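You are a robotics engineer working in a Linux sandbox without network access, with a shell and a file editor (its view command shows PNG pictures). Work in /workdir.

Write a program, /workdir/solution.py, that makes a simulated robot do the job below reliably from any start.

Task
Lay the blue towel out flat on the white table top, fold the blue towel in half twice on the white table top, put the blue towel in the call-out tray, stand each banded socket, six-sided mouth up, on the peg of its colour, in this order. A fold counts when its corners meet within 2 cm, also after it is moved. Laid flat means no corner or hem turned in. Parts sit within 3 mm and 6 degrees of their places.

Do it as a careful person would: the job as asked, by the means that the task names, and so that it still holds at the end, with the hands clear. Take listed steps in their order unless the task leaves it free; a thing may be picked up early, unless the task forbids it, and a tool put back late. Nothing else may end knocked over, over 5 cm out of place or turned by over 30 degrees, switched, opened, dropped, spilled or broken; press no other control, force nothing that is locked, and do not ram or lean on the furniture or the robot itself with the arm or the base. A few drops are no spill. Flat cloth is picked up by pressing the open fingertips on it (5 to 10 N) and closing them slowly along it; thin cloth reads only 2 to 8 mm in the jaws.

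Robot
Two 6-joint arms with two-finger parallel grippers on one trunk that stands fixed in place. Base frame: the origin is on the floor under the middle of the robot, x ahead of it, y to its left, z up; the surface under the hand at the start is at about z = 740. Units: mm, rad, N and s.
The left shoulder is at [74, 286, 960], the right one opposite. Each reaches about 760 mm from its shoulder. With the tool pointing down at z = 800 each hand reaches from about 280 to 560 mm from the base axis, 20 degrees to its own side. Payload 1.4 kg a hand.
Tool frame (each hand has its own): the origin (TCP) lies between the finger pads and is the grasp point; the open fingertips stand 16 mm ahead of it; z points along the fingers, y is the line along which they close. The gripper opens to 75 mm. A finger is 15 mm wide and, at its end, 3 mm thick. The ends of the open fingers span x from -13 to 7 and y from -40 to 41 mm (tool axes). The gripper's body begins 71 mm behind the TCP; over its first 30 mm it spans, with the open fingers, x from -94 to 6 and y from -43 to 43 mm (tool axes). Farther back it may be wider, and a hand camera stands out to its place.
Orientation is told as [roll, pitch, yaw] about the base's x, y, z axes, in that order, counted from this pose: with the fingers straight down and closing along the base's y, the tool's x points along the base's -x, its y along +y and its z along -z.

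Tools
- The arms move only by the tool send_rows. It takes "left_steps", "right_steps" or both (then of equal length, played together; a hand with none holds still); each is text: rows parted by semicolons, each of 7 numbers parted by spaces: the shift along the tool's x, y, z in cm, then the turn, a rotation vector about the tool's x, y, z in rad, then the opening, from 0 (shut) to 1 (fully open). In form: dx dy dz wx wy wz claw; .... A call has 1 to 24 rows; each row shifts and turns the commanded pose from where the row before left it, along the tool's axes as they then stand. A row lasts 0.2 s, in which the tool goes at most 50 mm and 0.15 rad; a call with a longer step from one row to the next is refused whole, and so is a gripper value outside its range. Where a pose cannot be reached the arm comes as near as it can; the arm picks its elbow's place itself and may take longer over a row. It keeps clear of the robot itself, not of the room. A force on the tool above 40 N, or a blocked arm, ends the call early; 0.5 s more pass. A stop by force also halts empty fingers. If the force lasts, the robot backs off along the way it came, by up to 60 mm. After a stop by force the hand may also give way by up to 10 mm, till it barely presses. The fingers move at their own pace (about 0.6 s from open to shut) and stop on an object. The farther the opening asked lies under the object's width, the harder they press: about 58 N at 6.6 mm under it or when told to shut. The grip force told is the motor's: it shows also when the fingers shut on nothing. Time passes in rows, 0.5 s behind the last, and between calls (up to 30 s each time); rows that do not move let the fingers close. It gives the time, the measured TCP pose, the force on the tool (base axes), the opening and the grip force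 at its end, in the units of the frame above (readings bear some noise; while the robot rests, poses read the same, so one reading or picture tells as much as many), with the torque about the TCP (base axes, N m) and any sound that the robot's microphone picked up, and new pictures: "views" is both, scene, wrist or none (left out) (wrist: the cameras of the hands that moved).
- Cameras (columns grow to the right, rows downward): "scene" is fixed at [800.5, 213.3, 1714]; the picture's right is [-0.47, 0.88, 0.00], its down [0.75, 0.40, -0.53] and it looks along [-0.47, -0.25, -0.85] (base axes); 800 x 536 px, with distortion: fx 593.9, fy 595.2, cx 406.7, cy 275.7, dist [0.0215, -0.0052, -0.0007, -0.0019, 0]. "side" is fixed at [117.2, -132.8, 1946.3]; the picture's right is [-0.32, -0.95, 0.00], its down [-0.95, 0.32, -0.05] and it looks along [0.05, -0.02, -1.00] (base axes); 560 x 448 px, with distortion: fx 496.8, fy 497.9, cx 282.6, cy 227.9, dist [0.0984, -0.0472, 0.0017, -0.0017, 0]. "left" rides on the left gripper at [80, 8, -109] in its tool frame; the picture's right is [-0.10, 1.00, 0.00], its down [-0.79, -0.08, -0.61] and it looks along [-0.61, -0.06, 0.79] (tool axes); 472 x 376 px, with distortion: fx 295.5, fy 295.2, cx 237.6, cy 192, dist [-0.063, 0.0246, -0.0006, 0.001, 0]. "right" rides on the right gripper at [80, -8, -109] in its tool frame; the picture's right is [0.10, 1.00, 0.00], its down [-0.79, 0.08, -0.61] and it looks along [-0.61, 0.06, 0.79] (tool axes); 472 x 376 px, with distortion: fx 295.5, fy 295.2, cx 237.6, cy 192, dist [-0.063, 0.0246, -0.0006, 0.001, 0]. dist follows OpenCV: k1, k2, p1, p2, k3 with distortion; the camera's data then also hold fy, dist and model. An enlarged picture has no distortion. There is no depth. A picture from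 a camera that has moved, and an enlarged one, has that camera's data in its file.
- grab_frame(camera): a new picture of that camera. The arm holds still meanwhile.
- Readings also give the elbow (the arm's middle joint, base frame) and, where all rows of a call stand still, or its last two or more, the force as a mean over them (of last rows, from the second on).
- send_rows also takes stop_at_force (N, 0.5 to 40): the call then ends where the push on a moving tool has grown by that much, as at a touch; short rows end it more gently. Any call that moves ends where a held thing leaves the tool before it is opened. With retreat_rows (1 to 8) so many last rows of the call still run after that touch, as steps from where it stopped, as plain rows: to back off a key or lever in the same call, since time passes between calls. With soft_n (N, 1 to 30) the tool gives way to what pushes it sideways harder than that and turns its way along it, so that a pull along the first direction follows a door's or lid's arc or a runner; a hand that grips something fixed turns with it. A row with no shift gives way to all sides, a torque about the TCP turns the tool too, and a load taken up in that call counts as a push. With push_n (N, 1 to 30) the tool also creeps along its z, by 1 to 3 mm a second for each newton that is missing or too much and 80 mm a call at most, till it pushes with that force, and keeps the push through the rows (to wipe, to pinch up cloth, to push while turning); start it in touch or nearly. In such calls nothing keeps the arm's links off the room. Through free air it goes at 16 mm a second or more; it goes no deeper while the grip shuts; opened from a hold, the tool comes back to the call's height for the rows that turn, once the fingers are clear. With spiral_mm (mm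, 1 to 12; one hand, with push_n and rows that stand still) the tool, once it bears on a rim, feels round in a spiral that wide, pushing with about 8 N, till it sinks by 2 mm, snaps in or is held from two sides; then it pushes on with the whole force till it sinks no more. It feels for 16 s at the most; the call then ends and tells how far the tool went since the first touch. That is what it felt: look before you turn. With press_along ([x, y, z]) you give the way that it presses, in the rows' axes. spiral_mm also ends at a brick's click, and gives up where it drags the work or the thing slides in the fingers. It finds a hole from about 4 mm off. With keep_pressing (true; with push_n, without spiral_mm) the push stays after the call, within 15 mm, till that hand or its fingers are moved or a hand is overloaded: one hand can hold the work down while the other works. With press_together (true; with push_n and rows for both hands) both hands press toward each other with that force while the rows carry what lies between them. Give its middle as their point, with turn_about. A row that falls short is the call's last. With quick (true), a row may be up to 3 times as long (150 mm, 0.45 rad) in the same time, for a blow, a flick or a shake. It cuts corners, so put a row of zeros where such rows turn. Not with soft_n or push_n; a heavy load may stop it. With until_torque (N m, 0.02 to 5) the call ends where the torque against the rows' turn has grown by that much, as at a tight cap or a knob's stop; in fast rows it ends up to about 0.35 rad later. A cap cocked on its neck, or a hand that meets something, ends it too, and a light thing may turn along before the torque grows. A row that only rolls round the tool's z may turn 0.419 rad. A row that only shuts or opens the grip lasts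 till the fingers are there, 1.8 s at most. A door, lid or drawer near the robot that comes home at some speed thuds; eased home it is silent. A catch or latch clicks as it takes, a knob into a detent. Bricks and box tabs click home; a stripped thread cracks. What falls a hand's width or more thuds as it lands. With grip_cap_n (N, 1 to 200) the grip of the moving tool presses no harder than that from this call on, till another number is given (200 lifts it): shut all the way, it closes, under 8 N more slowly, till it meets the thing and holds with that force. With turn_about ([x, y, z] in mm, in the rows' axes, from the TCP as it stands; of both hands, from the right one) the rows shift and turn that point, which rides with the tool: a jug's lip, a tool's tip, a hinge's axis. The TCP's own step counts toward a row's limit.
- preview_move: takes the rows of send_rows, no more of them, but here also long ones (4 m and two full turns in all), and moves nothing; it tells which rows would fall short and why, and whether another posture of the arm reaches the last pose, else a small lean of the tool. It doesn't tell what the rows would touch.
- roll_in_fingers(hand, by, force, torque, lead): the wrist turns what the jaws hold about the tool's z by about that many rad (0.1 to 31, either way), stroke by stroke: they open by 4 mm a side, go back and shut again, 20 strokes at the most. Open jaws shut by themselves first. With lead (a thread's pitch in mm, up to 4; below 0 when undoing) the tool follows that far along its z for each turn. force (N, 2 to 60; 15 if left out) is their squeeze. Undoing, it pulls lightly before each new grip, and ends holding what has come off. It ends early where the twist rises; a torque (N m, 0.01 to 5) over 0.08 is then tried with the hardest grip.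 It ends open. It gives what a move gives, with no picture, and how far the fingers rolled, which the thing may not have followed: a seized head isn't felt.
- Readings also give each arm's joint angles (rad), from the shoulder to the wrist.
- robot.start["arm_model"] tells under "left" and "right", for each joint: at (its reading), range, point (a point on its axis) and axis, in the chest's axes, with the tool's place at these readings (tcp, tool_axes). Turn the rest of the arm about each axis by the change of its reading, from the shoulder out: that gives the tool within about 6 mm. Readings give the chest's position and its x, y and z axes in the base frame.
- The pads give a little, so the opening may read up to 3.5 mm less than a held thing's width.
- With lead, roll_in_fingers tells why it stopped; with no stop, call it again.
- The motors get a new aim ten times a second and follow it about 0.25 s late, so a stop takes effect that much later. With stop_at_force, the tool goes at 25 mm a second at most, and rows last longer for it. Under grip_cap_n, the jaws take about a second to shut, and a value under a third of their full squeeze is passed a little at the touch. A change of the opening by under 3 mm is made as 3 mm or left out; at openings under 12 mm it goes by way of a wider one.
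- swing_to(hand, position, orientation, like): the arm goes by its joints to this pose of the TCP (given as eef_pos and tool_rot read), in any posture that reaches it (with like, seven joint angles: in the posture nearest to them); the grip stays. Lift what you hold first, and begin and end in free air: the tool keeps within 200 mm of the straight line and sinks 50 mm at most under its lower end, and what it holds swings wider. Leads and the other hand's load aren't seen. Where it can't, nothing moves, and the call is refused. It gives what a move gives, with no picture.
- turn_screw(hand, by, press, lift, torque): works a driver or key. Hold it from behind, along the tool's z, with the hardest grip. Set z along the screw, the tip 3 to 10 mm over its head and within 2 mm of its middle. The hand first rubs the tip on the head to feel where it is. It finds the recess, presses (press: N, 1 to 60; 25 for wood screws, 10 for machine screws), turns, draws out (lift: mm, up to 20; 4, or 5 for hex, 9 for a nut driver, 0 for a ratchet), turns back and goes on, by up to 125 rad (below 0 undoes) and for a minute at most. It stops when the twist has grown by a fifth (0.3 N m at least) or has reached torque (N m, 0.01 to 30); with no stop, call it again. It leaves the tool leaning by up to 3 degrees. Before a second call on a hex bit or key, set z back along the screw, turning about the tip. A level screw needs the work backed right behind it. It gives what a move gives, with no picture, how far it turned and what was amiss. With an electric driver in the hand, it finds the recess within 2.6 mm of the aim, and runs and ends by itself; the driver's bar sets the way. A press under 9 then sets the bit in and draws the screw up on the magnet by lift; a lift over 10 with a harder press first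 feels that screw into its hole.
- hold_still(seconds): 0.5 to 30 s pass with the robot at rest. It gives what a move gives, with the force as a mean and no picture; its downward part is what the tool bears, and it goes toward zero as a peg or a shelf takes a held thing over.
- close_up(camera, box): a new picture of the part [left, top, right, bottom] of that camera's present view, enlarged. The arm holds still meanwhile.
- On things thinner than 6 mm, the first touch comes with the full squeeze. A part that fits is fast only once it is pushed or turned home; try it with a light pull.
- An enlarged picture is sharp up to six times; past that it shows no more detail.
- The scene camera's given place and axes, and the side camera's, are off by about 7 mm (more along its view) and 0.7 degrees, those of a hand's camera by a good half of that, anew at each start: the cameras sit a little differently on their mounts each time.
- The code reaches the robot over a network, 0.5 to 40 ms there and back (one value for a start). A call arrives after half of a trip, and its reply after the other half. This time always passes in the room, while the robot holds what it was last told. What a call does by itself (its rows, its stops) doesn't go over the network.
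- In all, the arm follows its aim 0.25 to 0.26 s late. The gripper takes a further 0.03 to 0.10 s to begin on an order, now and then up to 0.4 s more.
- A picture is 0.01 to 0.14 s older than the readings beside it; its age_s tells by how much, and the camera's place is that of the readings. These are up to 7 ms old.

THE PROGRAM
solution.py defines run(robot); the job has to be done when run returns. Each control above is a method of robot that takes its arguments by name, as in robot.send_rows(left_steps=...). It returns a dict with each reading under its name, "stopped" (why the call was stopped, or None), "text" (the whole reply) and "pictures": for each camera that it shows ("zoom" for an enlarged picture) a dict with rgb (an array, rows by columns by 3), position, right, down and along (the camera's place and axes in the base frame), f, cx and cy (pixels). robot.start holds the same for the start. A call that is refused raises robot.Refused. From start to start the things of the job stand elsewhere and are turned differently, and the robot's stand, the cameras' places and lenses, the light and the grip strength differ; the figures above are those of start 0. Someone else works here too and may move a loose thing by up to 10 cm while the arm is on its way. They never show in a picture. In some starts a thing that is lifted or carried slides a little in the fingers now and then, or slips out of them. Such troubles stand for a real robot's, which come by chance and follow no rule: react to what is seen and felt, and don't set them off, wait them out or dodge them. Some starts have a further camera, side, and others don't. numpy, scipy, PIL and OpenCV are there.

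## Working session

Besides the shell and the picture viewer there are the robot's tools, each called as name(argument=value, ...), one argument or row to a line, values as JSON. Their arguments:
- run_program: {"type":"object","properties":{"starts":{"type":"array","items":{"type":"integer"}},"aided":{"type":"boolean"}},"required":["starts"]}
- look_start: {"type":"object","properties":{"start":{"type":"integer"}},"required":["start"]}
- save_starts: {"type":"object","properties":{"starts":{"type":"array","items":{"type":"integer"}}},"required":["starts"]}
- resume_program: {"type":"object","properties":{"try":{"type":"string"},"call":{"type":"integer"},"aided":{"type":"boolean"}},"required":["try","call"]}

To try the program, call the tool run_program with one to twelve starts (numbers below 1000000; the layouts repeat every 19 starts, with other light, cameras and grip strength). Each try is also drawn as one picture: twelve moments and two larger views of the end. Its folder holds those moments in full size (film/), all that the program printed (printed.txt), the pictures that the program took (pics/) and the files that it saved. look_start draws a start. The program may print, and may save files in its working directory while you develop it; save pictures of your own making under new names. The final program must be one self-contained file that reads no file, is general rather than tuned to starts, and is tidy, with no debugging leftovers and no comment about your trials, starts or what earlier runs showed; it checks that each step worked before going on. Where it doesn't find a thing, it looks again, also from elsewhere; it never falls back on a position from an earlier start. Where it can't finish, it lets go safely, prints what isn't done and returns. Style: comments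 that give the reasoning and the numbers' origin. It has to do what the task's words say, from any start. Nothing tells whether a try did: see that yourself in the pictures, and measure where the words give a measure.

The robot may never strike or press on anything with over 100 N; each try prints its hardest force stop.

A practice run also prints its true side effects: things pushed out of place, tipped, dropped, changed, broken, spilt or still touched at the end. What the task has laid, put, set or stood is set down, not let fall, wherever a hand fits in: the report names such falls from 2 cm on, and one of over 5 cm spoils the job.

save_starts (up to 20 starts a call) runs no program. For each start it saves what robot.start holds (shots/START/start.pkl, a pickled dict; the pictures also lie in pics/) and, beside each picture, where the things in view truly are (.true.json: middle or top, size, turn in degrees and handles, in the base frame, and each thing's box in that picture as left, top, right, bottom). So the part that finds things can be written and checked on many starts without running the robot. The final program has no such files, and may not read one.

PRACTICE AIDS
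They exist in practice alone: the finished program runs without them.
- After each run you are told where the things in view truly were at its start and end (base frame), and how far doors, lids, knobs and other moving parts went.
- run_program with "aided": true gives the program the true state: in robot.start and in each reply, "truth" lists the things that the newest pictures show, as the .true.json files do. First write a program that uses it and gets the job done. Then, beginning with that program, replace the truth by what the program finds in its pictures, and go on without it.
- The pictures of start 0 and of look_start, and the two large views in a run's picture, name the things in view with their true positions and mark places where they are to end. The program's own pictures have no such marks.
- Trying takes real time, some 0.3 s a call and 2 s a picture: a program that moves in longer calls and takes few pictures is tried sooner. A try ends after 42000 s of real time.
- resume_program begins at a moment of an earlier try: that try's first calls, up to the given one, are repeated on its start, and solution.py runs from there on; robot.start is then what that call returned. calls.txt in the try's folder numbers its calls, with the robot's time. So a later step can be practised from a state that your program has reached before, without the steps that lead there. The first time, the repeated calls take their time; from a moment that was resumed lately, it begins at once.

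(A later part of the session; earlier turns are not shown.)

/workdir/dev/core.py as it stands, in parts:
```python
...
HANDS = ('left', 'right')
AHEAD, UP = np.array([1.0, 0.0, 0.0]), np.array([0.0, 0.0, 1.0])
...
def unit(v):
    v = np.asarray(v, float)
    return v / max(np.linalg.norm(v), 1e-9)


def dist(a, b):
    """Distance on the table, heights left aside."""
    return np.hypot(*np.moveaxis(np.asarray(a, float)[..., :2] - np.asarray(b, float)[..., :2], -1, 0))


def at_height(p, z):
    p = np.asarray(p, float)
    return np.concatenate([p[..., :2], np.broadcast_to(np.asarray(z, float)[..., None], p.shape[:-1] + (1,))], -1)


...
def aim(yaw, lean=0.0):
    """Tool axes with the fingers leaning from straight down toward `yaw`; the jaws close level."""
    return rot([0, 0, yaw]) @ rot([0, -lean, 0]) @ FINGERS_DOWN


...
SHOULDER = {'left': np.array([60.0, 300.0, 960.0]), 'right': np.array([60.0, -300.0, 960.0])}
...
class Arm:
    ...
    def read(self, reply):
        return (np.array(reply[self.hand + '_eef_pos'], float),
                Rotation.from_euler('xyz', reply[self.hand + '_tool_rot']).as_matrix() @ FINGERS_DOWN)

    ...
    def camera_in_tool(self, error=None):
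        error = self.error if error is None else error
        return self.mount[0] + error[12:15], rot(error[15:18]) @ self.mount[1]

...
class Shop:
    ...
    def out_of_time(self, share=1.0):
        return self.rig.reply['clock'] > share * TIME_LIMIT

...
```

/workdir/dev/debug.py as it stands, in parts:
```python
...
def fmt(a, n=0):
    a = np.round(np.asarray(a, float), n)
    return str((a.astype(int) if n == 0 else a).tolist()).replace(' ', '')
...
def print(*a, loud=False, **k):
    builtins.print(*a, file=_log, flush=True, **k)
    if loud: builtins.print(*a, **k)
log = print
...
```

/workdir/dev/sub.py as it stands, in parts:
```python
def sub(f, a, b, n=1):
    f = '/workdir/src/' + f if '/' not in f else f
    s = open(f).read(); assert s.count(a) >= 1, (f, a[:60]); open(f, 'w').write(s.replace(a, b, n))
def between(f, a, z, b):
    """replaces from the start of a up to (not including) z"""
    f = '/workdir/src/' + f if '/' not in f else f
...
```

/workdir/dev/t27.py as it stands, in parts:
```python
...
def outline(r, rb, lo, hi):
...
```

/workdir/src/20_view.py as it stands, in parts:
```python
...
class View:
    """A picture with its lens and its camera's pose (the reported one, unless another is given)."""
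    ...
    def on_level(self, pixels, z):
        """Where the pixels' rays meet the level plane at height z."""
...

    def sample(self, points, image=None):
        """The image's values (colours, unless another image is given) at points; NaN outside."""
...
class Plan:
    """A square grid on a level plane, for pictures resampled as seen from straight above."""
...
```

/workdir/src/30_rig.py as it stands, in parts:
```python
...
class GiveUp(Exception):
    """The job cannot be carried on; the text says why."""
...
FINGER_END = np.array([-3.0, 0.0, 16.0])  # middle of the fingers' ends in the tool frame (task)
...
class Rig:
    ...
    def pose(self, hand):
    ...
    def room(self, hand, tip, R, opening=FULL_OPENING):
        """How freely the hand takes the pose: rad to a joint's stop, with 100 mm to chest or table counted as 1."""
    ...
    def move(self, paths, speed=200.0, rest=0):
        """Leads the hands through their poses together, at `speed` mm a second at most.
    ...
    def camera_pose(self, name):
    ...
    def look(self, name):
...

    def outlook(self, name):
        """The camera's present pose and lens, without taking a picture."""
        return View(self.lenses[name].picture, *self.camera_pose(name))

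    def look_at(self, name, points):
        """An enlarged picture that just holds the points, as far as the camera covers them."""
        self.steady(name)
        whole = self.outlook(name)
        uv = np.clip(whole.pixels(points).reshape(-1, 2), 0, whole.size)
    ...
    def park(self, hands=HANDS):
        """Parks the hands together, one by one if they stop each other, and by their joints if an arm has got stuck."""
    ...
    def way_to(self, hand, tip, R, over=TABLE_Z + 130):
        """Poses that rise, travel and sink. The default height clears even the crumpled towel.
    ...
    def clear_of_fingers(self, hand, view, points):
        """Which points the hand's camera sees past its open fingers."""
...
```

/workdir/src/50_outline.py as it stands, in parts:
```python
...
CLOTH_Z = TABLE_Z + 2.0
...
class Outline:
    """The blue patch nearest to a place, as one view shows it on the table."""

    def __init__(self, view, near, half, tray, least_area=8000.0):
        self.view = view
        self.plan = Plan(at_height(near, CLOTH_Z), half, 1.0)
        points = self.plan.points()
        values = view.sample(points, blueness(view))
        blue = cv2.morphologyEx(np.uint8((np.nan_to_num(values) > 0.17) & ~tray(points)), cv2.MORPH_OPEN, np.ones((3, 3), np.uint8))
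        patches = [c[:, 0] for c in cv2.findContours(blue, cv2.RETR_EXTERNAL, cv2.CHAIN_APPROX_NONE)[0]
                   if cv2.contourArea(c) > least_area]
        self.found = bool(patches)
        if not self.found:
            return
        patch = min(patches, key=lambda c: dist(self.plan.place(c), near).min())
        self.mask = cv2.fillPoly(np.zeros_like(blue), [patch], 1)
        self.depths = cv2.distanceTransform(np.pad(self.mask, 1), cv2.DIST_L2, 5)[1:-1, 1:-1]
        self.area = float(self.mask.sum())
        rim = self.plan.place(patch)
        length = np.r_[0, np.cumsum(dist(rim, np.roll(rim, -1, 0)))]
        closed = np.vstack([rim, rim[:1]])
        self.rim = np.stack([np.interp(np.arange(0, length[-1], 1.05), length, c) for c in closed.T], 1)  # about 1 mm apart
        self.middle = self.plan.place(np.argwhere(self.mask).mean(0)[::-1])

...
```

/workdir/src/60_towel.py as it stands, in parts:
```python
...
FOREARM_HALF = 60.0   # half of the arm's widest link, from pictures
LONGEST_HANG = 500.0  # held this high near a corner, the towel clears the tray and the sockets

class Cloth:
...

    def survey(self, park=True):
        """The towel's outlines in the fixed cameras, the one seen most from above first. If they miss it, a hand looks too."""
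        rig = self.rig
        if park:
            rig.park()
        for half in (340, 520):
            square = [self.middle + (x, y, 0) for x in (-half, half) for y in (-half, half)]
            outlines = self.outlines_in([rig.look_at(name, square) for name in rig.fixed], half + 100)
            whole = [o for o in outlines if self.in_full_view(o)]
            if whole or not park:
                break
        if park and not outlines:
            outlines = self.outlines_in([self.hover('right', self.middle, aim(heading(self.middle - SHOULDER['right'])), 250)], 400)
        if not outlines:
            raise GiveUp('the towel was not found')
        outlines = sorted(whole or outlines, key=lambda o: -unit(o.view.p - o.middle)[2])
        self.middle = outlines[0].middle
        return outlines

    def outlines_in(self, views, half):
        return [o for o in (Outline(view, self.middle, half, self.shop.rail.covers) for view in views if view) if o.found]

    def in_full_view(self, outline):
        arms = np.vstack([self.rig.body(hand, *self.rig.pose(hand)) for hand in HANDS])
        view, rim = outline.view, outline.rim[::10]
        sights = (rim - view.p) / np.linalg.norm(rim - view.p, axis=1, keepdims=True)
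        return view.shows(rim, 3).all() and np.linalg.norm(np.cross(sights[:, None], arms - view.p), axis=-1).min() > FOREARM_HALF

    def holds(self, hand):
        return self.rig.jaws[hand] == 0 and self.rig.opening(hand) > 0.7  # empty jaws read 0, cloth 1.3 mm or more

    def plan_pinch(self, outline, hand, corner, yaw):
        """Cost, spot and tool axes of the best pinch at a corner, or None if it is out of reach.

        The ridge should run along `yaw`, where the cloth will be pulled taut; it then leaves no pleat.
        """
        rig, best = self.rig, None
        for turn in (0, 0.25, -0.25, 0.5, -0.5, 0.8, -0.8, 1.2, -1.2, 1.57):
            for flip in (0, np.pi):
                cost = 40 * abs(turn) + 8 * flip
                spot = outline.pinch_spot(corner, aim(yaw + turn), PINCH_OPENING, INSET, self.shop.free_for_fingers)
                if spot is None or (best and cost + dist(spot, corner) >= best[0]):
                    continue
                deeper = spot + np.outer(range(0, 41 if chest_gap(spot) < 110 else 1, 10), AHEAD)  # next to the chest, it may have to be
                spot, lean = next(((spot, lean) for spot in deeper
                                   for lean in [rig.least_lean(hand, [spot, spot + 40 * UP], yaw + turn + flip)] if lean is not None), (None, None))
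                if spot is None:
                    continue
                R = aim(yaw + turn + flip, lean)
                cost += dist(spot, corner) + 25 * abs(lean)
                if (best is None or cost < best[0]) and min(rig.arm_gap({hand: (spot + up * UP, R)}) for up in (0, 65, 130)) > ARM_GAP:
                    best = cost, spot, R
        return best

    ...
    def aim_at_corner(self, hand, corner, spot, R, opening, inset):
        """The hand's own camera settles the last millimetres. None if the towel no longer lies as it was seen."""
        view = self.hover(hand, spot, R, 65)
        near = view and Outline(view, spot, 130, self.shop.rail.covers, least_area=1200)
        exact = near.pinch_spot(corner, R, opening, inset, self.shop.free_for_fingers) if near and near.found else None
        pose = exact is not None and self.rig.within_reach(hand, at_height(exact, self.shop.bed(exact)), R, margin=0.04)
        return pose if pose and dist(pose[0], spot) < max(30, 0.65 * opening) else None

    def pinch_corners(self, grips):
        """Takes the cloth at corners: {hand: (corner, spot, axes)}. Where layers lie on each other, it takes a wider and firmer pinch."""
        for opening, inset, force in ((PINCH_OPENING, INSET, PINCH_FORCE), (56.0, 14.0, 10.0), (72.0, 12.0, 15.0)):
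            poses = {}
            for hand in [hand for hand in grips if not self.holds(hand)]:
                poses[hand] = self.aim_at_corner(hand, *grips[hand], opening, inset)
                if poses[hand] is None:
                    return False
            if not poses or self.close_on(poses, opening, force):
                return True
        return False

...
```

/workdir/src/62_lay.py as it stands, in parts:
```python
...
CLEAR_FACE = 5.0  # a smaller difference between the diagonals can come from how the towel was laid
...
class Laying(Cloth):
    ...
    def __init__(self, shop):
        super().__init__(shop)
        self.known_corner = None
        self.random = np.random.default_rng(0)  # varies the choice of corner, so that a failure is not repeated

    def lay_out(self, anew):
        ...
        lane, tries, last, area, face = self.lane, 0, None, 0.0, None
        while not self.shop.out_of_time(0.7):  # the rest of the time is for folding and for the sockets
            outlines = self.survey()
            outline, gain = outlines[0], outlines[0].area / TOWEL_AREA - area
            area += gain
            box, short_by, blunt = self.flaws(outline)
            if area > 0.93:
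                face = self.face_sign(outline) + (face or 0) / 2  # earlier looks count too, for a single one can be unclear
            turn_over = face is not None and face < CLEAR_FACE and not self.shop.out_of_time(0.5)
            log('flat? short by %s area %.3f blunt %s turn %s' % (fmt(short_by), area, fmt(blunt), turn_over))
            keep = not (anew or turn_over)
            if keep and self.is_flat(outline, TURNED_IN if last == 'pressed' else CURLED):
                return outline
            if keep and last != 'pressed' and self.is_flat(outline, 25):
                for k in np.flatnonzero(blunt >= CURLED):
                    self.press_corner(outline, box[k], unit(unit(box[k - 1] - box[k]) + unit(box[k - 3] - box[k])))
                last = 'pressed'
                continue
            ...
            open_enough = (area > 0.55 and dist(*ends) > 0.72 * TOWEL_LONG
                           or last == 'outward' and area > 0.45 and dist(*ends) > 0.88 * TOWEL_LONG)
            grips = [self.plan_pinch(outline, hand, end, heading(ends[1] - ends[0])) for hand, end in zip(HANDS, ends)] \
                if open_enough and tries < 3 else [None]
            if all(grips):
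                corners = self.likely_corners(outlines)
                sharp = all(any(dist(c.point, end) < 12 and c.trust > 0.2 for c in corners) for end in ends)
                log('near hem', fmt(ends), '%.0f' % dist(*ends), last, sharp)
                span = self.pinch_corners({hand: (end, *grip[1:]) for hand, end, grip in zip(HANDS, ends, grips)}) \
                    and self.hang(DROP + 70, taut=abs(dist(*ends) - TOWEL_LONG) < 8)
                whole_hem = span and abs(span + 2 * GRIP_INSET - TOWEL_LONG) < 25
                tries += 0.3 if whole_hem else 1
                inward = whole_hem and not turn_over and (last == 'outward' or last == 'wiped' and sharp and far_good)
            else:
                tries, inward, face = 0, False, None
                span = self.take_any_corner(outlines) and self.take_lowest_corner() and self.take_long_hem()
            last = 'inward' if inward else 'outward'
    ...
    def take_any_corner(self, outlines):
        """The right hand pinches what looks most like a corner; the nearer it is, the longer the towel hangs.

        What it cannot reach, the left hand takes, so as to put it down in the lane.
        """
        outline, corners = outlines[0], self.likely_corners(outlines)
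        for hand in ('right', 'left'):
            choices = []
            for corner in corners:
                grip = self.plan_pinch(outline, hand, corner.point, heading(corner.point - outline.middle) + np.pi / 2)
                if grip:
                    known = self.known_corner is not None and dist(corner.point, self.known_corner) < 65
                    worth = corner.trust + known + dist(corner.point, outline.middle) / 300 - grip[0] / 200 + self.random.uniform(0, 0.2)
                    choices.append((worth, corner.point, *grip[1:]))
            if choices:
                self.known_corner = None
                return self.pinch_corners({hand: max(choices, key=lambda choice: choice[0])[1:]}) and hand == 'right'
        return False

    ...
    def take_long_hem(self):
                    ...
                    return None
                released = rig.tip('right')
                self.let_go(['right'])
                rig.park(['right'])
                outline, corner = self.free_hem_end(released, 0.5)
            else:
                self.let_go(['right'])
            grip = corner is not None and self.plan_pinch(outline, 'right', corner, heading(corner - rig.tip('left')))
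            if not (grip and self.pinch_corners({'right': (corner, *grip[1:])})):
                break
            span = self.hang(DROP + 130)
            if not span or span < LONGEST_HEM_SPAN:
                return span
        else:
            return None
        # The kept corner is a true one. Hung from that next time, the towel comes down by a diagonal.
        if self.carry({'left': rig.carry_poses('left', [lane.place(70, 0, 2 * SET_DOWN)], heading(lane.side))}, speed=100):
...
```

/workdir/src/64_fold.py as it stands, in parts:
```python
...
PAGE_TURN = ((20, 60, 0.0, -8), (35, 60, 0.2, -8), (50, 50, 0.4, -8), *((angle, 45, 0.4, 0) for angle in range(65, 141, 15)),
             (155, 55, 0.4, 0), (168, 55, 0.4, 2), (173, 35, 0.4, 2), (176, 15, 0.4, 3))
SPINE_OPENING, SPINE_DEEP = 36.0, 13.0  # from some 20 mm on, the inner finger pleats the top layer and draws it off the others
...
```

View /workdir/tmp/a.png

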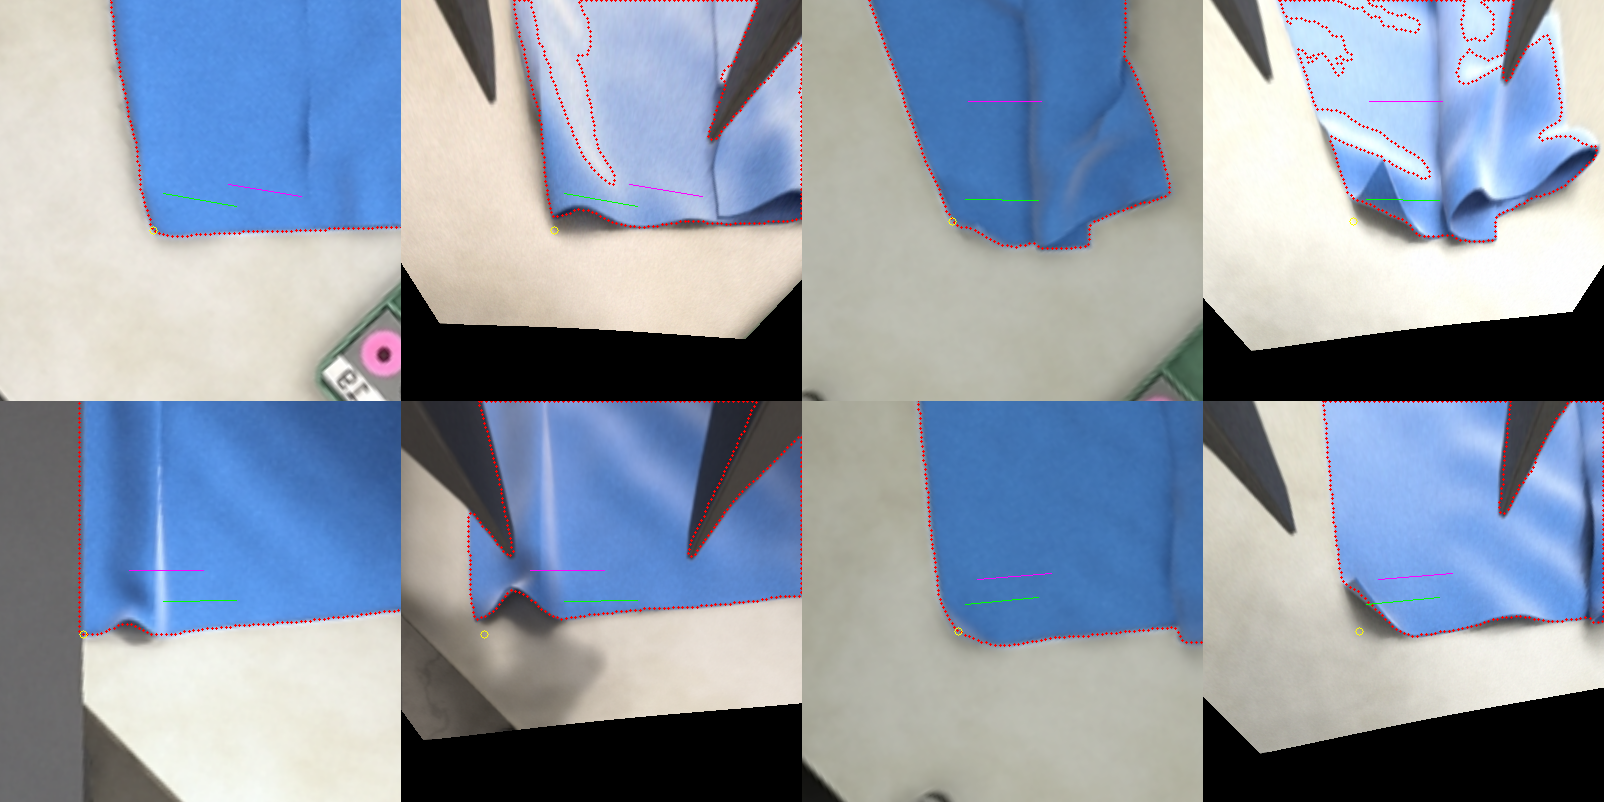

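```bash
cd /workdir/dev; cat > t105.py <<'EOF'
"""corner offsets in the bed's frame: strip (top - bottom at each end) and packet (relative to NR)"""
import sys, glob, re, pickle, numpy as np
for d in sorted(glob.glob('/workdir/runs/12[46]_start*')):
    L = open(d + '/log.txt').read().split('\n'); lane = pickle.load(open(d + '/state.pkl', 'rb'))['lane']
    A = np.array([lane['side'], lane['out']]); diag = None; ds = []
    for l in L:
        if l.startswith('     towel'): c = np.array(eval(l.split()[1]), float)
        if l.startswith('diagonals'): diag = l.split()[1]
        if l.startswith('flat?'):
            r = (c - c.mean(0)) @ A.T; order = [int(np.argmax(r @ w)) for w in ((-1, -1), (1, -1), (1, 1), (-1, 1))]
        if l.startswith('fold2'): h = np.radians(float(l.split()[2])); B = np.array([[np.cos(h), np.sin(h), 0], [-np.sin(h), np.cos(h), 0]]); s = c[order] @ B.T; seen = False
        if l.startswith('RES state2') and not seen:
            seen = True; p = c[order] @ B.T; f = lambda v: '%4d%4d' % tuple(np.round(v))
            print('%-7s %s strip L%s R%s | moved NR%s | FR-NR%s FL-FR%s NL-FL%s | top-bot%s' % (d.split('/')[-1].replace('_start', ':'), 'gB'[order[0] % 2], f(s[3] - s[0]), f(s[2] - s[1]), f(p[1] - s[1]), f(p[2] - p[1]), f(p[3] - p[2]), f(p[0] - p[3]), f((p[0] + p[3] - p[1] - p[2]) / 2)))
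EOF
python3 t105.py; python3 - <<'EOF'
import glob, pickle, numpy as np
R = {'g': [], 'B': []}
for d in sorted(glob.glob('/workdir/runs/12[46]_start*')):
    if d[-6:] in ('tart40', 'tart42', 'tart47', 'tart48') and '126' in d: continue
    L = open(d + '/log.txt').read().split('\n'); lane = pickle.load(open(d + '/state.pkl', 'rb'))['lane']; A = np.array([lane['side'], lane['out']]); diag = None; n = 0
    for l in L:
        if l.startswith('     towel'): c = np.array(eval(l.split()[1]), float)
        if l.startswith('LAY'): n += 1
        if l.startswith('diagonals'): diag = float(l.split()[1])
        if l.startswith('flat?') and diag is not None:
            r = (c - c.mean(0)) @ A.T; R['gB'[int(np.argmax(r @ (-1, -1))) % 2]].append((round(diag), round(100 * float(l.split()[5])))); diag = None
for k in R: print(k, ' '.join('%d/%d' % x for x in sorted(R[k])))
EOF
```

```text
124:19  g strip L   5   2 R   5  17 | moved NR   8  10 | FR-NR   2   3 FL-FR   7   1 NL-FL   1   5 | top-bot   8   5
124:20  g strip L   5   0 R   6   5 | moved NR   6 -10 | FR-NR   6   7 FL-FR   3  -4 NL-FL  -2  12 | top-bot   5   5
124:25  g strip L   4   5 R   3   3 | moved NR   0  -1 | FR-NR   3   2 FL-FR  -1  -1 NL-FL  -1   1 | top-bot   0   0
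124:27  g strip L   2   6 R   1   6 | moved NR  -1  -3 | FR-NR   3   5 FL-FR  -2   6 NL-FL  -1   5 | top-bot   0  11
124:29  g strip L   7   3 R   3   0 | moved NR  -2   1 | FR-NR   4  -1 FL-FR   4  -2 NL-FL   5   3 | top-bot   9   0
124:30  g strip L  10   4 R   4   2 | moved NR   4  -5 | FR-NR   4   2 FL-FR  -6   5 NL-FL   2   5 | top-bot  -3   9
124:32  g strip L   6  47 R   4   0 | moved NR   1  -4 | FR-NR   4  -1 FL-FR  -6   6 NL-FL   5  -2 | top-bot  -2   4
124:33  g strip L   1   5 R   0   3 | moved NR   1  -4 | FR-NR  -1   2 FL-FR   6   1 NL-FL  -1   3 | top-bot   5   4
124:36  g strip L   3   1 R  -4   4 | moved NR  -2   0 | FR-NR  -2   0 FL-FR   2   2 NL-FL  -2   4 | top-bot   0   4
124:37  B strip L   2   8 R  -3   5 | moved NR   2  -5 | FR-NR   2   0 FL-FR  -6  15 NL-FL  -8   3 | top-bot  -9  17
124:37  B strip L -27  38 R  -8  10 | moved NR   2  -4 | FR-NR -26  -6 FL-FR  31  16 NL-FL -50 -29 | top-bot  -8  -2
126:41  B strip L  -1  -2 R  -2  10 | moved NR   1  -4 | FR-NR  -1   9 FL-FR   5   4 NL-FL -12   7 | top-bot  -2  11
126:43  B strip L   2   0 R  -3   3 | moved NR  -2   1 | FR-NR  -2   3 FL-FR  10 -10 NL-FL  -7   7 | top-bot   5  -5
126:45  g strip L   3   3 R   0   7 | moved NR   5  -6 | FR-NR   1   6 FL-FR   1   7 NL-FL  -1   3 | top-bot   1  12
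126:49  g strip L   2   6 R   0   7 | moved NR   2  -4 | FR-NR   1   7 FL-FR  -8   7 NL-FL   2   1 | top-bot  -6  11
126:50  g strip L   5   7 R   4   2 | moved NR  22 -42 | FR-NR  -1 -29 FL-FR -27  73 NL-FL   4   2 | top-bot -25  60
126:50  g strip L  11   2 R   3  -4 | moved NR  17 -35 | FR-NR  -4 -38 FL-FR -21  70 NL-FL   7   3 | top-bot -20  53
126:53  g strip L   4   8 R   3   4 | moved NR  -3  -3 | FR-NR   3   4 FL-FR   0  -4 NL-FL   2   6 | top-bot   2   1
126:54  g strip L   5   2 R  -1   1 | moved NR  -1  -1 | FR-NR  -1   1 FL-FR   2   1 NL-FL   1   5 | top-bot   2   4
126:56  g strip L   5   7 R  10   2 | moved NR  -1   0 | FR-NR   9   1 FL-FR  -3   2 NL-FL   3   2 | top-bot   3   3
g -19/93 -16/94 -2/101 3/100 3/101 4/98 4/98 4/101 6/98 6/99 6/100 7/96 7/96 7/100 7/101 7/101 8/100 8/100 9/96 9/99 10/99 10/100 11/97 12/97 13/99 13/100 15/100 16/100 16/100 17/100 18/96 18/100 19/96 19/99 19/100 20/99 21/100 22/100 22/100 24/101 25/98 26/100 26/100 26/102 27/99 30/96 30/96 31/96 34/95 35/95 37/95
B -39/96 -26/99 -25/97 -24/100 -22/98 -22/100 -20/101 -19/100 -16/94 -13/99 -11/93 -11/93 -10/98 -10/99 -9/94 -9/94 -9/98 -7/99 2/100 3/100 3/102 6/99 12/95
```

```bash
cd /workdir; grep -A1 "^PAGE_TURN" runs/124_start19/solution.py; grep -h "SNAP turned" runs/124_start*/log.txt | sed 's/.*\] r/r/' | tr '\n' ' '; echo
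```

```text
PAGE_TURN = ((20, 60, 0.0, -8), (35, 60, 0.2, -8), (50, 50, 0.4, -8), *((angle, 45, 0.4, 0) for angle in range(65, 141, 15)),
             (155, 55, 0.4, 0), (168, 55, 0.4, 2), (172, 35, 0.4, 2), (175, 15, 0.4, 3))
r[418,14,17] o2.4 gap 637 r[420,11,16] o2.5 gap 637 r[416,24,16] o2.2 gap 568 r[418,26,17] o2.1 gap 637 r[418,4,17] o2.3 gap 639 r[418,20,15] o2.4 gap 571 r[422,18,16] o2.2 gap 639 r[420,32,15] o2.4 gap 566 r[420,21,18] o2.3 gap 636 r[419,13,17] o2.2 gap 557 r[422,15,16] o2.4 gap 561 
```

```bash
cd /workdir; cat src/20_view.py src/45_table.py src/80_job.py; grep -n "def aim\b" -A8 src/10_geometry.py; grep -n "def trailing" -A5 src/10_geometry.py
```

```text
# ----------------------------------------------------------------------------------------------
# Pictures
# ----------------------------------------------------------------------------------------------

class View:
    """A picture with its lens and its camera's pose (the reported one, unless another is given)."""

    def __init__(self, picture, p=None, R=None):
        self.picture = picture
        self.rgb = picture['rgb']
        self.size = np.array(self.rgb.shape[1::-1])
        self.focal = np.array([picture['f'], picture.get('fy', picture['f'])])
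        self.centre = np.array([picture['cx'], picture['cy']])
        self.lens = np.asarray(picture.get('dist', np.zeros(5)), float)
        if R is None:
            p = np.array(picture['position'], float)
            R = Rotation.from_matrix(np.stack([picture[k] for k in ('right', 'down', 'along')], 1)).as_matrix()
        self.p, self.R = p, R

    def moved(self, step, about):
        """The same picture as if taken from a pose shifted by step[:3] and turned by step[3:]."""
        Q = rot(step[3:])
        return View(self.picture, about + Q @ (self.p - about) + step[:3], Q @ self.R)

    def pixels(self, points):
        d = (np.asarray(points, float) - self.p) @ self.R
        z = np.maximum(d[..., 2], 1.0)
        x, y = d[..., 0] / z, d[..., 1] / z
        if self.lens.any():
            k1, k2, p1, p2, _ = self.lens
            r2 = np.minimum(x * x + y * y, 1.5)  # the polynomial folds back far outside the picture
            k = 1 + k1 * r2 + k2 * r2 * r2
            x, y = x * k + 2 * p1 * x * y + p2 * (r2 + 2 * x * x), y * k + p1 * (r2 + 2 * y * y) + 2 * p2 * x * y
        return np.stack([x, y], -1) * self.focal + self.centre

    def shows(self, points, border=0):
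        uv = self.pixels(points)
        return ((uv >= border) & (uv <= self.size - 1 - border)).all(-1)

    def rays(self, pixels):
        xy = (np.asarray(pixels, float) - self.centre) / self.focal
        if self.lens.any():
            xy = cv2.undistortPoints(xy.reshape(-1, 1, 2), np.eye(3), self.lens).reshape(xy.shape)
        return np.concatenate([xy, np.ones_like(xy[..., :1])], -1) @ self.R.T

    def on_level(self, pixels, z):
        """Where the pixels' rays meet the level plane at height z."""
        d = self.rays(pixels)
        return self.p + d * ((z - self.p[2]) / np.minimum(d[..., 2], -1e-3))[..., None]

    def sample(self, points, image=None):
        """The image's values (colours, unless another image is given) at points; NaN outside."""
        uv = self.pixels(points).astype(np.float32)
        count = uv.size // 2
        grid = np.pad(uv.reshape(-1, 2), ((0, 1000 - count % 1000), (0, 0))).reshape(-1, 1000, 2)  # remap wants a picture's shape
        image = np.asarray(self.rgb if image is None else image, np.float32)
        out = cv2.remap(image, grid, None, cv2.INTER_LINEAR, borderValue=(np.nan,) * 4)
        return out.reshape((-1,) + image.shape[2:])[:count].reshape(uv.shape[:-1] + image.shape[2:])


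class Plan:
    """A square grid on a level plane, for pictures resampled as seen from straight above."""

    def __init__(self, centre, half, cell):
        self.cell = cell
        self.count = int(2 * half / cell) + 1
        self.origin = np.asarray(centre, float) - [half, half, 0]

    def points(self):
        steps = np.arange(self.count) * self.cell
        x, y = np.meshgrid(steps, steps)
        return self.origin + np.stack([x, y, np.zeros_like(x)], -1)

    def place(self, cells):
        return at_height(np.asarray(cells, float) * self.cell + self.origin[:2], self.origin[2])

    def cells(self, points):
        return (np.asarray(points, float)[..., :2] - self.origin[:2]) / self.cell


# ----------------------------------------------------------------------------------------------
# The room on the table
# ----------------------------------------------------------------------------------------------

SOCKET_BERTH = 65.0  # between a socket's middle and the cloth, as the hanging towel swings and flares
LONGEST_RUN = 410.0  # the towel's width, and some 110 mm over which it is drawn smooth


class TableEdge:
    """The table's front edge: the one long line before the tray that all views put in the same place."""

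    def __init__(self, rail, views):
        """`views` have their poses in the rail's frame."""
        across, along = np.arange(-380.0, -80), np.arange(-420.0, 200, 8)
        best = (-1.0, 0.0, 0.0)
        for slant in np.arange(-0.2, 0.201, 0.01):  # the tray may stand some 10 degrees askew
            points = at_height(np.stack(np.broadcast_arrays(across + slant * along[:, None], along[:, None]), -1), TABLE_Z - RAIL_Z)
            votes = 0
            for view in views:
                light = np.log(20 + view.sample(points).mean(-1))
                slope = np.abs(ndimage.gaussian_filter1d(light, 1.5, order=1, axis=1))
                line = np.nan_to_num(np.minimum(slope, 0.015)).mean(0)
                votes = votes + ndimage.maximum_filter1d(line - ndimage.median_filter(line, 31), 5)
            votes = votes * (np.abs(across - across.mean()) < 130)  # the filters fail at the ends
            best = max(best, (votes.max(), across[votes.argmax()], slant))
        self.point = rail.place([best[1], 0, 0])
        self.inward = rail.R @ unit([1, -best[2], 0])

    def depth(self, points):
        return (np.asarray(points, float) - self.point) @ self.inward


class Lane:
    """Where the towel is laid out: from its near left corner, `out` runs away from the robot and
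    `side` to the right. The left hand holds the left end, the right hand the right end."""

    def __init__(self, rail, edge, sockets):
        x, y, yaw = (a.reshape(-1, 1) for a in np.meshgrid(np.arange(195.0, 400, 10), np.arange(-450.0, 450, 10),
                                                           np.arange(-0.6, 0.61, 0.05)))
        origin = np.c_[x, y, 0 * x + CLOTH_Z]
        out, side = np.c_[np.cos(yaw), np.sin(yaw), 0 * x], np.c_[np.sin(yaw), -np.cos(yaw), 0 * x]
        near_left, far_left = origin, origin + TOWEL_SHORT * out
        near_right, far_right = near_left + TOWEL_DIAGONAL * side, far_left + TOWEL_DIAGONAL * side
        corners = np.array([near_left, far_left, near_right, far_right])
        beside = np.abs(rail.local(corners)[..., 1]).min(0) - TRAY_Y
        one_side = np.ptp(np.sign(rail.local(corners)[..., 1]), axis=0) == 0
        # The gripper's body needs 30 mm before the chest; the hem between the hands needs none.
        passing = origin + side * np.clip((CHEST[0, 1] - y) / side[:, 1:2], 0, TOWEL_DIAGONAL)
        fits = one_side & (beside > 45) & (edge.depth(corners).min(0) > 30) & (passing[:, 0] > CHEST[1, 0])
        # Held up, the towel may meet the table as far out as the tray and the left arm's 725 mm allow.
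        runs = np.arange(TOWEL_SHORT, LONGEST_RUN, 5)[:, None, None]
        depths = TOWEL_SHORT + 5 * np.cumprod((rail.tray_gap(origin + runs * out) > 25)
                                              & (dist(origin + runs * out + 15 * side, SHOULDER['left']) < 725), 0).sum(0)
        # The near corners are pinched, which takes 100 mm more of the reach than letting go does.
        strain = np.max([dist(near_left, SHOULDER['left']) + 100, dist(far_left, SHOULDER['left']),
                         dist(near_right, SHOULDER['right']) + 60, dist(far_right, SHOULDER['right']), dist(far_left, SHOULDER['right'])], 0)
        cost = np.maximum(strain, 560) + 0.1 * strain - depths + 60 * np.abs(yaw[:, 0]) + 1e4 * ~fits
        for socket in sockets:  # one that stands in the way has to be moved first
            cost = cost + 8 * (self.gap_of(socket - origin, out, side) < SOCKET_BERTH)
        best = cost.argmin()
        if not fits[best]:
            raise GiveUp('there is no room on the table to lay the towel out')
        self.origin, self.out, self.side, self.depth = origin[best], out[best], side[best], depths[best]

    @staticmethod
    def gap_of(offset, out, side):
        u, v = (offset * out).sum(-1), (offset * side).sum(-1)
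        return np.hypot(u - np.clip(u, 0, TOWEL_SHORT), v - np.clip(v, 0, TOWEL_DIAGONAL))

    def gap(self, points):
        return self.gap_of(points - self.origin, self.out, self.side)

    def place(self, out, side, height=0.0):
        return self.origin + out * self.out + side * self.side + height * UP




# ----------------------------------------------------------------------------------------------
# The job
# ----------------------------------------------------------------------------------------------

TIME_LIMIT = 6000.0  # s; four times what the job usually takes


class Shop:
    """What is known of the workplace: the tray, the table's edge, the sockets and the towel's lane."""

    def __init__(self, rig, calibration):
        self.rig, self.rail = rig, calibration.rail
        self.edge = TableEdge(self.rail, [fitted for name, _, fitted, _ in calibration.sightings if name in HANDS]
                              + [self.rail.seen_from(view) for view in rig.fixed.values()])
        self.sockets = {}
        self.lane = None
        self.bay_filling = 0.0
        rig.ground = self.ground

    def gap(self, points, but=None):
        """Distance on the table to the tray or the nearest socket's side."""
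        gaps = [self.rail.tray_gap(points)] + [dist(points, place) - 14 for k, place in self.sockets.items() if k != but]
        return np.min(gaps, 0)

    def ground(self, points):
        """Height of what stands near the points."""
        heights = [np.where(self.rail.tray_gap(points) < 25, RAIL_Z + PEG_HEIGHT - 1, TABLE_Z)]
        heights += [np.where(dist(points, place) < 39, place[2] + HALF_LENGTH + 1, TABLE_Z) for place in self.sockets.values()]
        return np.max(heights, 0)

    def out_of_time(self, share=1.0):
        return self.rig.reply['clock'] > share * TIME_LIMIT

    def follow_tray(self):
        """Checks in the fixed cameras whether the tray has been moved, and notes its new place if so."""
        rail, fits = self.rail, []
        for name in self.rig.fixed:
            view = self.rig.look_at(name, rail.place([(x, y, 0) for x in (-140, 120) for y in (-260, 260)]))
            score, found = search_rail(view, rail.origin, 120, rail.yaw + np.radians(np.arange(-30, 31, 3)))
            fit, shift, turn = Sight(view, found.origin).fit_rail(found, found.origin, 200)
            log('tray', name, '%.2f %.2f' % (score, fit), fmt(found.origin + shift - rail.origin, 1), '%.3f' % (found.yaw + turn - rail.yaw))
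            if score > 0.2 and fit > 0.2:
                fits.append((fit, Rail(*(found.origin + shift)[:2], found.yaw + turn)))
        if fits and all(dist(found.place(PEGS), rail.place(PEGS)).max() > 6 for _, found in fits):
            self.rail = max(fits, key=lambda fit: fit[0])[1]

    def into_bay(self):
        """The bay's long axis, pointing away from the lane."""
        return self.rail.R[:, 1] * np.sign(self.rail.R[:, 1] @ (self.rail.origin - self.lane.place(0, TOWEL_LONG / 2)))

    def free_for_fingers(self, points):
        in_bay = (np.abs(self.rail.local(points) - BAY_CENTRE)[..., :2] < BAY_HALF - 15).all(-1)
        return in_bay | (self.gap(points) > 20) & (self.edge.depth(points) > 8) & (chest_gap(at_height(points, 800)) > 10)

    def bed(self, points):
        """Height of what a thing at the points rests on: the table, the rail, or the bay's floor and what is in it."""
        on_rail = self.rail.local(points)[..., 0] < BAY_CENTRE[0] - BAY_HALF[0]
        return np.where(self.rail.tray_gap(points) > 0, TABLE_Z, np.where(on_rail, RAIL_Z, TABLE_Z + 4 + self.bay_filling))


def clear_lane(shop, sockets):
    """Chooses the towel's lane, and moves aside the sockets that the towel would sweep over."""
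    sockets.survey(range(9))
    shop.lane = lane = Lane(shop.rail, shop.edge, shop.sockets.values())
    corners = [lane.place(out, side) for out in (0, lane.depth - 30) for side in (0, TOWEL_DIAGONAL)]
    corners.append(shop.rail.place(BAY_CENTRE) - BAY_HALF[1] * shop.into_bay())
    swept = cv2.convexHull(np.float32(np.vstack([Cloth(shop).survey()[0].rim, corners])[:, :2]))
    sockets.clear(lambda place, margin: -cv2.pointPolygonTest(swept, (float(place[0]), float(place[1])), True) < SOCKET_BERTH + margin)


def let_go_safely(rig):
    """Lowers whatever is still held till it rests, and takes the hands away."""
    for hand in HANDS:
        if rig.jaws[hand] == 0 and rig.opening(hand) > 0.7:
            rig.go(hand, at_height(rig.tip(hand), min(rig.tip(hand)[2], CARRY_Z + HALF_LENGTH)), speed=100)
            rig.set_jaws(hand, [0] * 20, push_n=2.0, press_along=(rig.axes(hand).T @ -UP).tolist())
            rig.set_jaws(hand, [PINCH_OPENING] * 3)
    rig.park()


def run(robot):
    rig = Rig(robot)
    undone = 'the towel is not folded in the tray, and the sockets are not on their pegs'
    try:
        calibration = Calibration(rig)
        calibration.run()
        shop = Shop(rig, calibration)
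        sockets = Sockets(shop)
        clear_lane(shop, sockets)
        Towel(shop).fold_into_tray()
        undone, shop.bay_filling = 'not all sockets are on their pegs', 10.0
        missing = sockets.stand_all()
        print('Not done: no socket stands on the peg for ' + ', '.join(missing) if missing else 'The job is done.')
    except (GiveUp, robot.Refused) as reason:
        print('Not done: %s (%s).' % (undone, reason))
    let_go_safely(rig)
58:def aim(yaw, lean=0.0):
59-    """Tool axes with the fingers leaning from straight down toward `yaw`; the jaws close level."""
60-    return rot([0, 0, yaw]) @ rot([0, -lean, 0]) @ FINGERS_DOWN
61-
62-
63-def trailing(R, forward, angle):
64-    """Tool axes tilted so that the fingers point back against the way that the hand goes."""
65-    return rot(np.cross(UP, forward) * angle) @ R
66-
63:def trailing(R, forward, angle):
64-    """Tool axes tilted so that the fingers point back against the way that the hand goes."""
65-    return rot(np.cross(UP, forward) * angle) @ R
66-
67-
68-# Link lengths and joint ranges as robot.start["arm_model"] gives them. The joints are taken as
```

```bash
cd /workdir/dev; grep -n "def camera_in_tool" -A12 ../src/10_geometry.py; grep -n "def camera_pose" -A6 ../src/10_geometry.py; grep -n "on_level\|plan_pinch\|\.survey(" ../src/*.py | cut -c1-170; cat sub.py; grep -n "survey" debug.py
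```

```text
141:    def camera_in_tool(self, error=None):
142-        error = self.error if error is None else error
143-        return self.mount[0] + error[12:15], rot(error[15:18]) @ self.mount[1]
144-
145-    def camera_pose(self, q, error=None):
146-        p, R = self.true_pose(q, error)
147-        place, axes = self.camera_in_tool(error)
148-        return p + R @ place, R @ axes
145:    def camera_pose(self, q, error=None):
146-        p, R = self.true_pose(q, error)
147-        place, axes = self.camera_in_tool(error)
148-        return p + R @ place, R @ axes
../src/20_view.py:48:    def on_level(self, pixels, z):
../src/60_towel.py:55:    def plan_pinch(self, outline, hand, corner, yaw):
../src/62_lay.py:34:            outlines = self.survey()
../src/62_lay.py:58:            grips = [self.plan_pinch(outline, hand, end, heading(ends[1] - ends[0])) for hand, end in zip(HANDS, ends)] \
../src/62_lay.py:155:                grip = self.plan_pinch(outline, hand, corner.point, heading(corner.point - outline.middle) + np.pi / 2)
../src/62_lay.py:240:            grip = corner is not None and self.plan_pinch(outline, 'right', corner, heading(corner - rig.tip('left')))
../src/62_lay.py:257:        outlines = self.survey(park=False)
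../src/64_fold.py:170:            outline = self.survey()[0]
../src/74_handle.py:210:                self.survey([k])
../src/74_handle.py:227:            self.survey(waiting)
../src/80_job.py:65:    sockets.survey(range(9))
../src/80_job.py:69:    swept = cv2.convexHull(np.float32(np.vstack([Cloth(shop).survey()[0].rim, corners])[:, :2]))
def sub(f, a, b, n=1):
    f = '/workdir/src/' + f if '/' not in f else f
    s = open(f).read(); assert s.count(a) >= 1, (f, a[:60]); open(f, 'w').write(s.replace(a, b, n))
def between(f, a, z, b):
    """replaces from the start of a up to (not including) z"""
    f = '/workdir/src/' + f if '/' not in f else f
    s = open(f).read(); i = s.index(a); j = s.index(z, i + 1) if z else len(s); open(f, 'w').write(s[:i] + b + s[j:])
94:_sv = Cloth.survey
96:    o = _sv(self, **k); print('survey at', Dbg.n, len(o)); true_corners(); return o
97:Cloth.survey = _dsv
```

```bash
cd /workdir/dev; python3 - <<'EOF'
from sub import *
# mosaic
between('20_view.py', "    def on_level(", "    def sample(", "")
s = open('/workdir/src/20_view.py').read().rstrip('\n') + '''


def mosaic(plan, pieces):
    """Pieces together (view, which of the plan's points it shows) into the view of a camera high over the plan.

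    Each piece fades out toward its borders, so that no seam passes for an edge. What none shows is NaN.
    """
    points, middle, height = plan.points(), (plan.count - 1) / 2, 1200.0
    weights = [cv2.distanceTransform(np.uint8(shown), cv2.DIST_L2, 3)[..., None] ** 2 for _, shown in pieces]
    colours = sum(weight * np.nan_to_num(view.sample(points)) for weight, (view, _) in zip(weights, pieces))
    rgb = colours / np.where(sum(weights) > 0, sum(weights), np.nan)
    return View(dict(rgb=rgb[::-1], f=height / plan.cell, cx=middle, cy=middle), plan.place([middle, middle]) + height * UP, np.diag([1.0, -1.0, -1.0]))
'''
open('/workdir/src/20_view.py', 'w').write(s)
sub('30_rig.py', '''    def outlook(self, name):
        """The camera's present pose and lens, without taking a picture."""
        return View(self.lenses[name].picture, *self.camera_pose(name))
''', '''    def outlook(self, name):
        """The camera's present pose and lens, without taking a picture."""
        return View(self.lenses[name].picture, *self.camera_pose(name))

    def outlook_from(self, hand, tip, R):
        place, axes = self.arms[hand].camera_in_tool()
        return View(self.lenses[hand].picture, tip + R @ (place - FINGER_END), R @ axes)
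''')
between('60_towel.py', "    def survey(", "    def outlines_in(", '''    def survey(self, park=True):
        """The towel's outlines, the one seen most from above first. A hand looks too if the fixed cameras
        do not show all of it, or if there is only the one that looks at a slant."""
        rig = self.rig
        if park:
            rig.park()
        for half in (340, 520):
            square = [self.middle + (x, y, 0) for x in (-half, half) for y in (-half, half)]
            outlines = self.outlines_in([rig.look_at(name, square) for name in rig.fixed], half + 100)
            whole = [o for o in outlines if self.in_full_view(o)]
            if whole or not park:
                break
        if park and (not whole or len(rig.fixed) < 2):
            whole = self.look_from_above(outlines) + whole
        if not (whole or outlines):
            raise GiveUp('the towel was not found')
        outlines = sorted(whole or outlines, key=lambda o: -unit(o.view.p - o.middle)[2])
        self.middle = outlines[0].middle
        return outlines

    def look_from_above(self, outlines):
        """The nearer hand takes pictures from high up, till they cover the towel and its surroundings.
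        Returns the outline in their mosaic, as a list of one or none."""
        rig, pieces, found = self.rig, [], []
        self.middle = outlines[0].middle if outlines else self.middle
        hand = min(HANDS, key=lambda hand: dist(self.middle, SHOULDER[hand]))
        plan = Plan(at_height(self.middle, CLOTH_Z), 440, 1.0)
        unseen = plan.points()[::20, ::20].reshape(-1, 3)
        poses = [(tip, aim(yaw)) for tip in Plan(at_height(self.middle, LOOKOUT_Z), 280, 40).points().reshape(-1, 3) for yaw in np.arange(12) * np.pi / 6]

        def steeply_seen(view, points):
            return rig.clear_of_fingers(hand, view, points) & (dist(points, view.p) < 0.75 * (view.p[2] - CLOTH_Z))

        while len(pieces) < 6:
            rims = [outline.rim[::20] for outline in found + outlines]
            wanted = unseen[dist(unseen[:, None], np.vstack(rims)).min(1) < 35] if rims else unseen
            if not len(wanted):
                break
            outlooks = [rig.outlook_from(hand, *pose) for pose in poses]
            worths = [(steeply_seen(view, wanted) * (1 - dist(wanted, view.p) / 1000)).sum() for view in outlooks]
            best = next((k for k in np.argsort(worths)[::-1] if worths[k] > 0 and rig.room(hand, *poses[k]) > 0.15), None)
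            if best is None:
                break
            rig.move({hand: rig.way_to(hand, *poses.pop(best))}, speed=240, rest=1)
            view = rig.look(hand)
            pieces.append((view, steeply_seen(view, plan.points())))
            unseen = unseen[~steeply_seen(view, unseen)]
            found = self.outlines_in([mosaic(plan, pieces)], 440)
        log('mosaic', hand, len(pieces), [fmt(view.p) for view, _ in pieces])
        rig.park([hand])
        return found

''')
sub('60_towel.py', "for view in views if view) if o.found]", "for view in views) if o.found]")
sub('60_towel.py', "LONGEST_HANG = 500.0", "LOOKOUT_Z = 1060.0    # about as high as the hands reach with the fingers down\nLONGEST_HANG = 500.0")
# sheen
sub('50_outline.py', '''    """The blue patch nearest to a place, as one view shows it on the table."""

    def __init__(self, view, near, half, tray, least_area=8000.0):''', '''    """The blue patch nearest to a place, as one view shows it on the table. Gaps narrower than `bridge` are filled."""

    def __init__(self, view, near, half, tray, least_area=8000.0, bridge=1):''')
sub('50_outline.py', '''        patches = [c[:, 0]''', '''        blue = cv2.morphologyEx(blue, cv2.MORPH_CLOSE, cv2.getStructuringElement(cv2.MORPH_ELLIPSE, (bridge, bridge)))
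        patches = [c[:, 0]''')
sub('60_towel.py', "least_area=1200)", "least_area=1200, bridge=31)  # sheen leaves pale streaks")
sub('60_towel.py', "if pose and dist(pose[0], spot) < max", "if pose and np.linalg.norm(pose[0] - spot) < max")
# plan_pinch
sub('60_towel.py', '"""Cost, spot and tool axes of the best pinch at a corner, or None if it is out of reach.', '"""Cost, aim, spot and tool axes of the best pinch at a corner, or None if it is out of reach.')
sub('60_towel.py', "                    best = cost, spot, R\n", "                    best = cost, spot if dist(spot, deeper[0]) > 5 else corner, spot, R\n")
sub('60_towel.py', "{hand: (corner, spot, axes)}", "{hand: (aim, spot, axes)}")
sub('62_lay.py', "{hand: (end, *grip[1:]) for hand, end, grip in zip(HANDS, ends, grips)}", "{hand: grip[1:] for hand, grip in zip(HANDS, grips)}")
sub('62_lay.py', "{'right': (corner, *grip[1:])}", "{'right': grip[1:]}")
between('62_lay.py', "                    worth = corner.trust + known", "        return False\n\n    def hanging_place", '''                    missed = sum(dist(corner.point, point) < 25 for point in self.missed_corners)
                    worth = corner.trust + known - missed + dist(corner.point, outline.middle) / 300 - grip[0] / 200
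                    choices.append((worth + self.random.uniform(0, 0.2), corner.point, grip[1:]))
            if choices:
                _, point, grip = max(choices, key=lambda choice: choice[0])
                taken = self.pinch_corners({hand: grip})
                self.known_corner, self.missed_corners = None, [] if taken else self.missed_corners + [point]
                return taken and hand == 'right'
''')
sub('62_lay.py', "        self.known_corner = None\n        self.random", "        self.known_corner, self.missed_corners = None, []\n        self.random")
# turn over
sub('62_lay.py', "            turn_over = face is not None and face < CLEAR_FACE and not self.shop.out_of_time(0.5)\n",
 "            # A flat towel is turned over unless its face is clearly right; once on the way, only if it is clearly wrong.\n"
 "            turn_over = face is not None and face < (CLEAR_FACE if area > 0.93 else -CLEAR_FACE) and not self.shop.out_of_time(0.5)\n")
sub('64_fold.py', "(168, 55, 0.4, 2), (173, 35, 0.4, 2), (176, 15, 0.4, 3))", "(169, 55, 0.4, 2), (174.5, 35, 0.4, 2), (177.5, 15, 0.4, 3))")
EOF
sed -n 28,75p ../src/62_lay.py
```

```text
        self.random = np.random.default_rng(0)  # varies the choice of corner, so that a failure is not repeated

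    def lay_out(self, anew):
        """Returns the flat towel's outline. With `anew`, it is not left as it lies even if that is flat."""
        lane, tries, last, area, face = self.lane, 0, None, 0.0, None
        while not self.shop.out_of_time(0.7):  # the rest of the time is for folding and for the sockets
            outlines = self.survey()
            outline, gain = outlines[0], outlines[0].area / TOWEL_AREA - area
            area += gain
            box, short_by, blunt = self.flaws(outline)
            if area > 0.93:
                face = self.face_sign(outline) + (face or 0) / 2  # earlier looks count too, for a single one can be unclear
            # A flat towel is turned over unless its face is clearly right; once on the way, only if it is clearly wrong.
            turn_over = face is not None and face < (CLEAR_FACE if area > 0.93 else -CLEAR_FACE) and not self.shop.out_of_time(0.5)
            log('flat? short by %s area %.3f blunt %s turn %s' % (fmt(short_by), area, fmt(blunt), turn_over))
            keep = not (anew or turn_over)
            if keep and self.is_flat(outline, TURNED_IN if last == 'pressed' else CURLED):
                return outline
            if keep and last != 'pressed' and self.is_flat(outline, 25):
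                for k in np.flatnonzero(blunt >= CURLED):
                    self.press_corner(outline, box[k], unit(unit(box[k - 1] - box[k]) + unit(box[k - 3] - box[k])))
                last = 'pressed'
                continue
            anew, far_good = False, abs(short_by[2]) < 13 and blunt[2:].max() < 17
            ends = [outline.extreme(-lane.out + way * lane.side) for way in (-1, 1)]
            if far_good and not turn_over and area > 0.86 and (last == 'inward' or last == 'wiped' and gain > 0.01):
                self.smooth_near_hem(outline, ends)
                last = 'wiped'
                continue
            open_enough = (area > 0.55 and dist(*ends) > 0.72 * TOWEL_LONG
                           or last == 'outward' and area > 0.45 and dist(*ends) > 0.88 * TOWEL_LONG)
            grips = [self.plan_pinch(outline, hand, end, heading(ends[1] - ends[0])) for hand, end in zip(HANDS, ends)] \
                if open_enough and tries < 3 else [None]
            if all(grips):
                corners = self.likely_corners(outlines)
                sharp = all(any(dist(c.point, end) < 12 and c.trust > 0.2 for c in corners) for end in ends)
                log('near hem', fmt(ends), '%.0f' % dist(*ends), last, sharp)
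                span = self.pinch_corners({hand: grip[1:] for hand, grip in zip(HANDS, grips)}) \
                    and self.hang(DROP + 70, taut=abs(dist(*ends) - TOWEL_LONG) < 8)
                whole_hem = span and abs(span + 2 * GRIP_INSET - TOWEL_LONG) < 25
                tries += 0.3 if whole_hem else 1
                inward = whole_hem and not turn_over and (last == 'outward' or last == 'wiped' and sharp and far_good)
            else:
                tries, inward, face = 0, False, None
                span = self.take_any_corner(outlines) and self.take_lowest_corner() and self.take_long_hem()
            last = 'inward' if inward else 'outward'
            log('LAY', last, span)
            if not (span and (self.lay_inward(span) if inward else self.lay_outward(span))):
```

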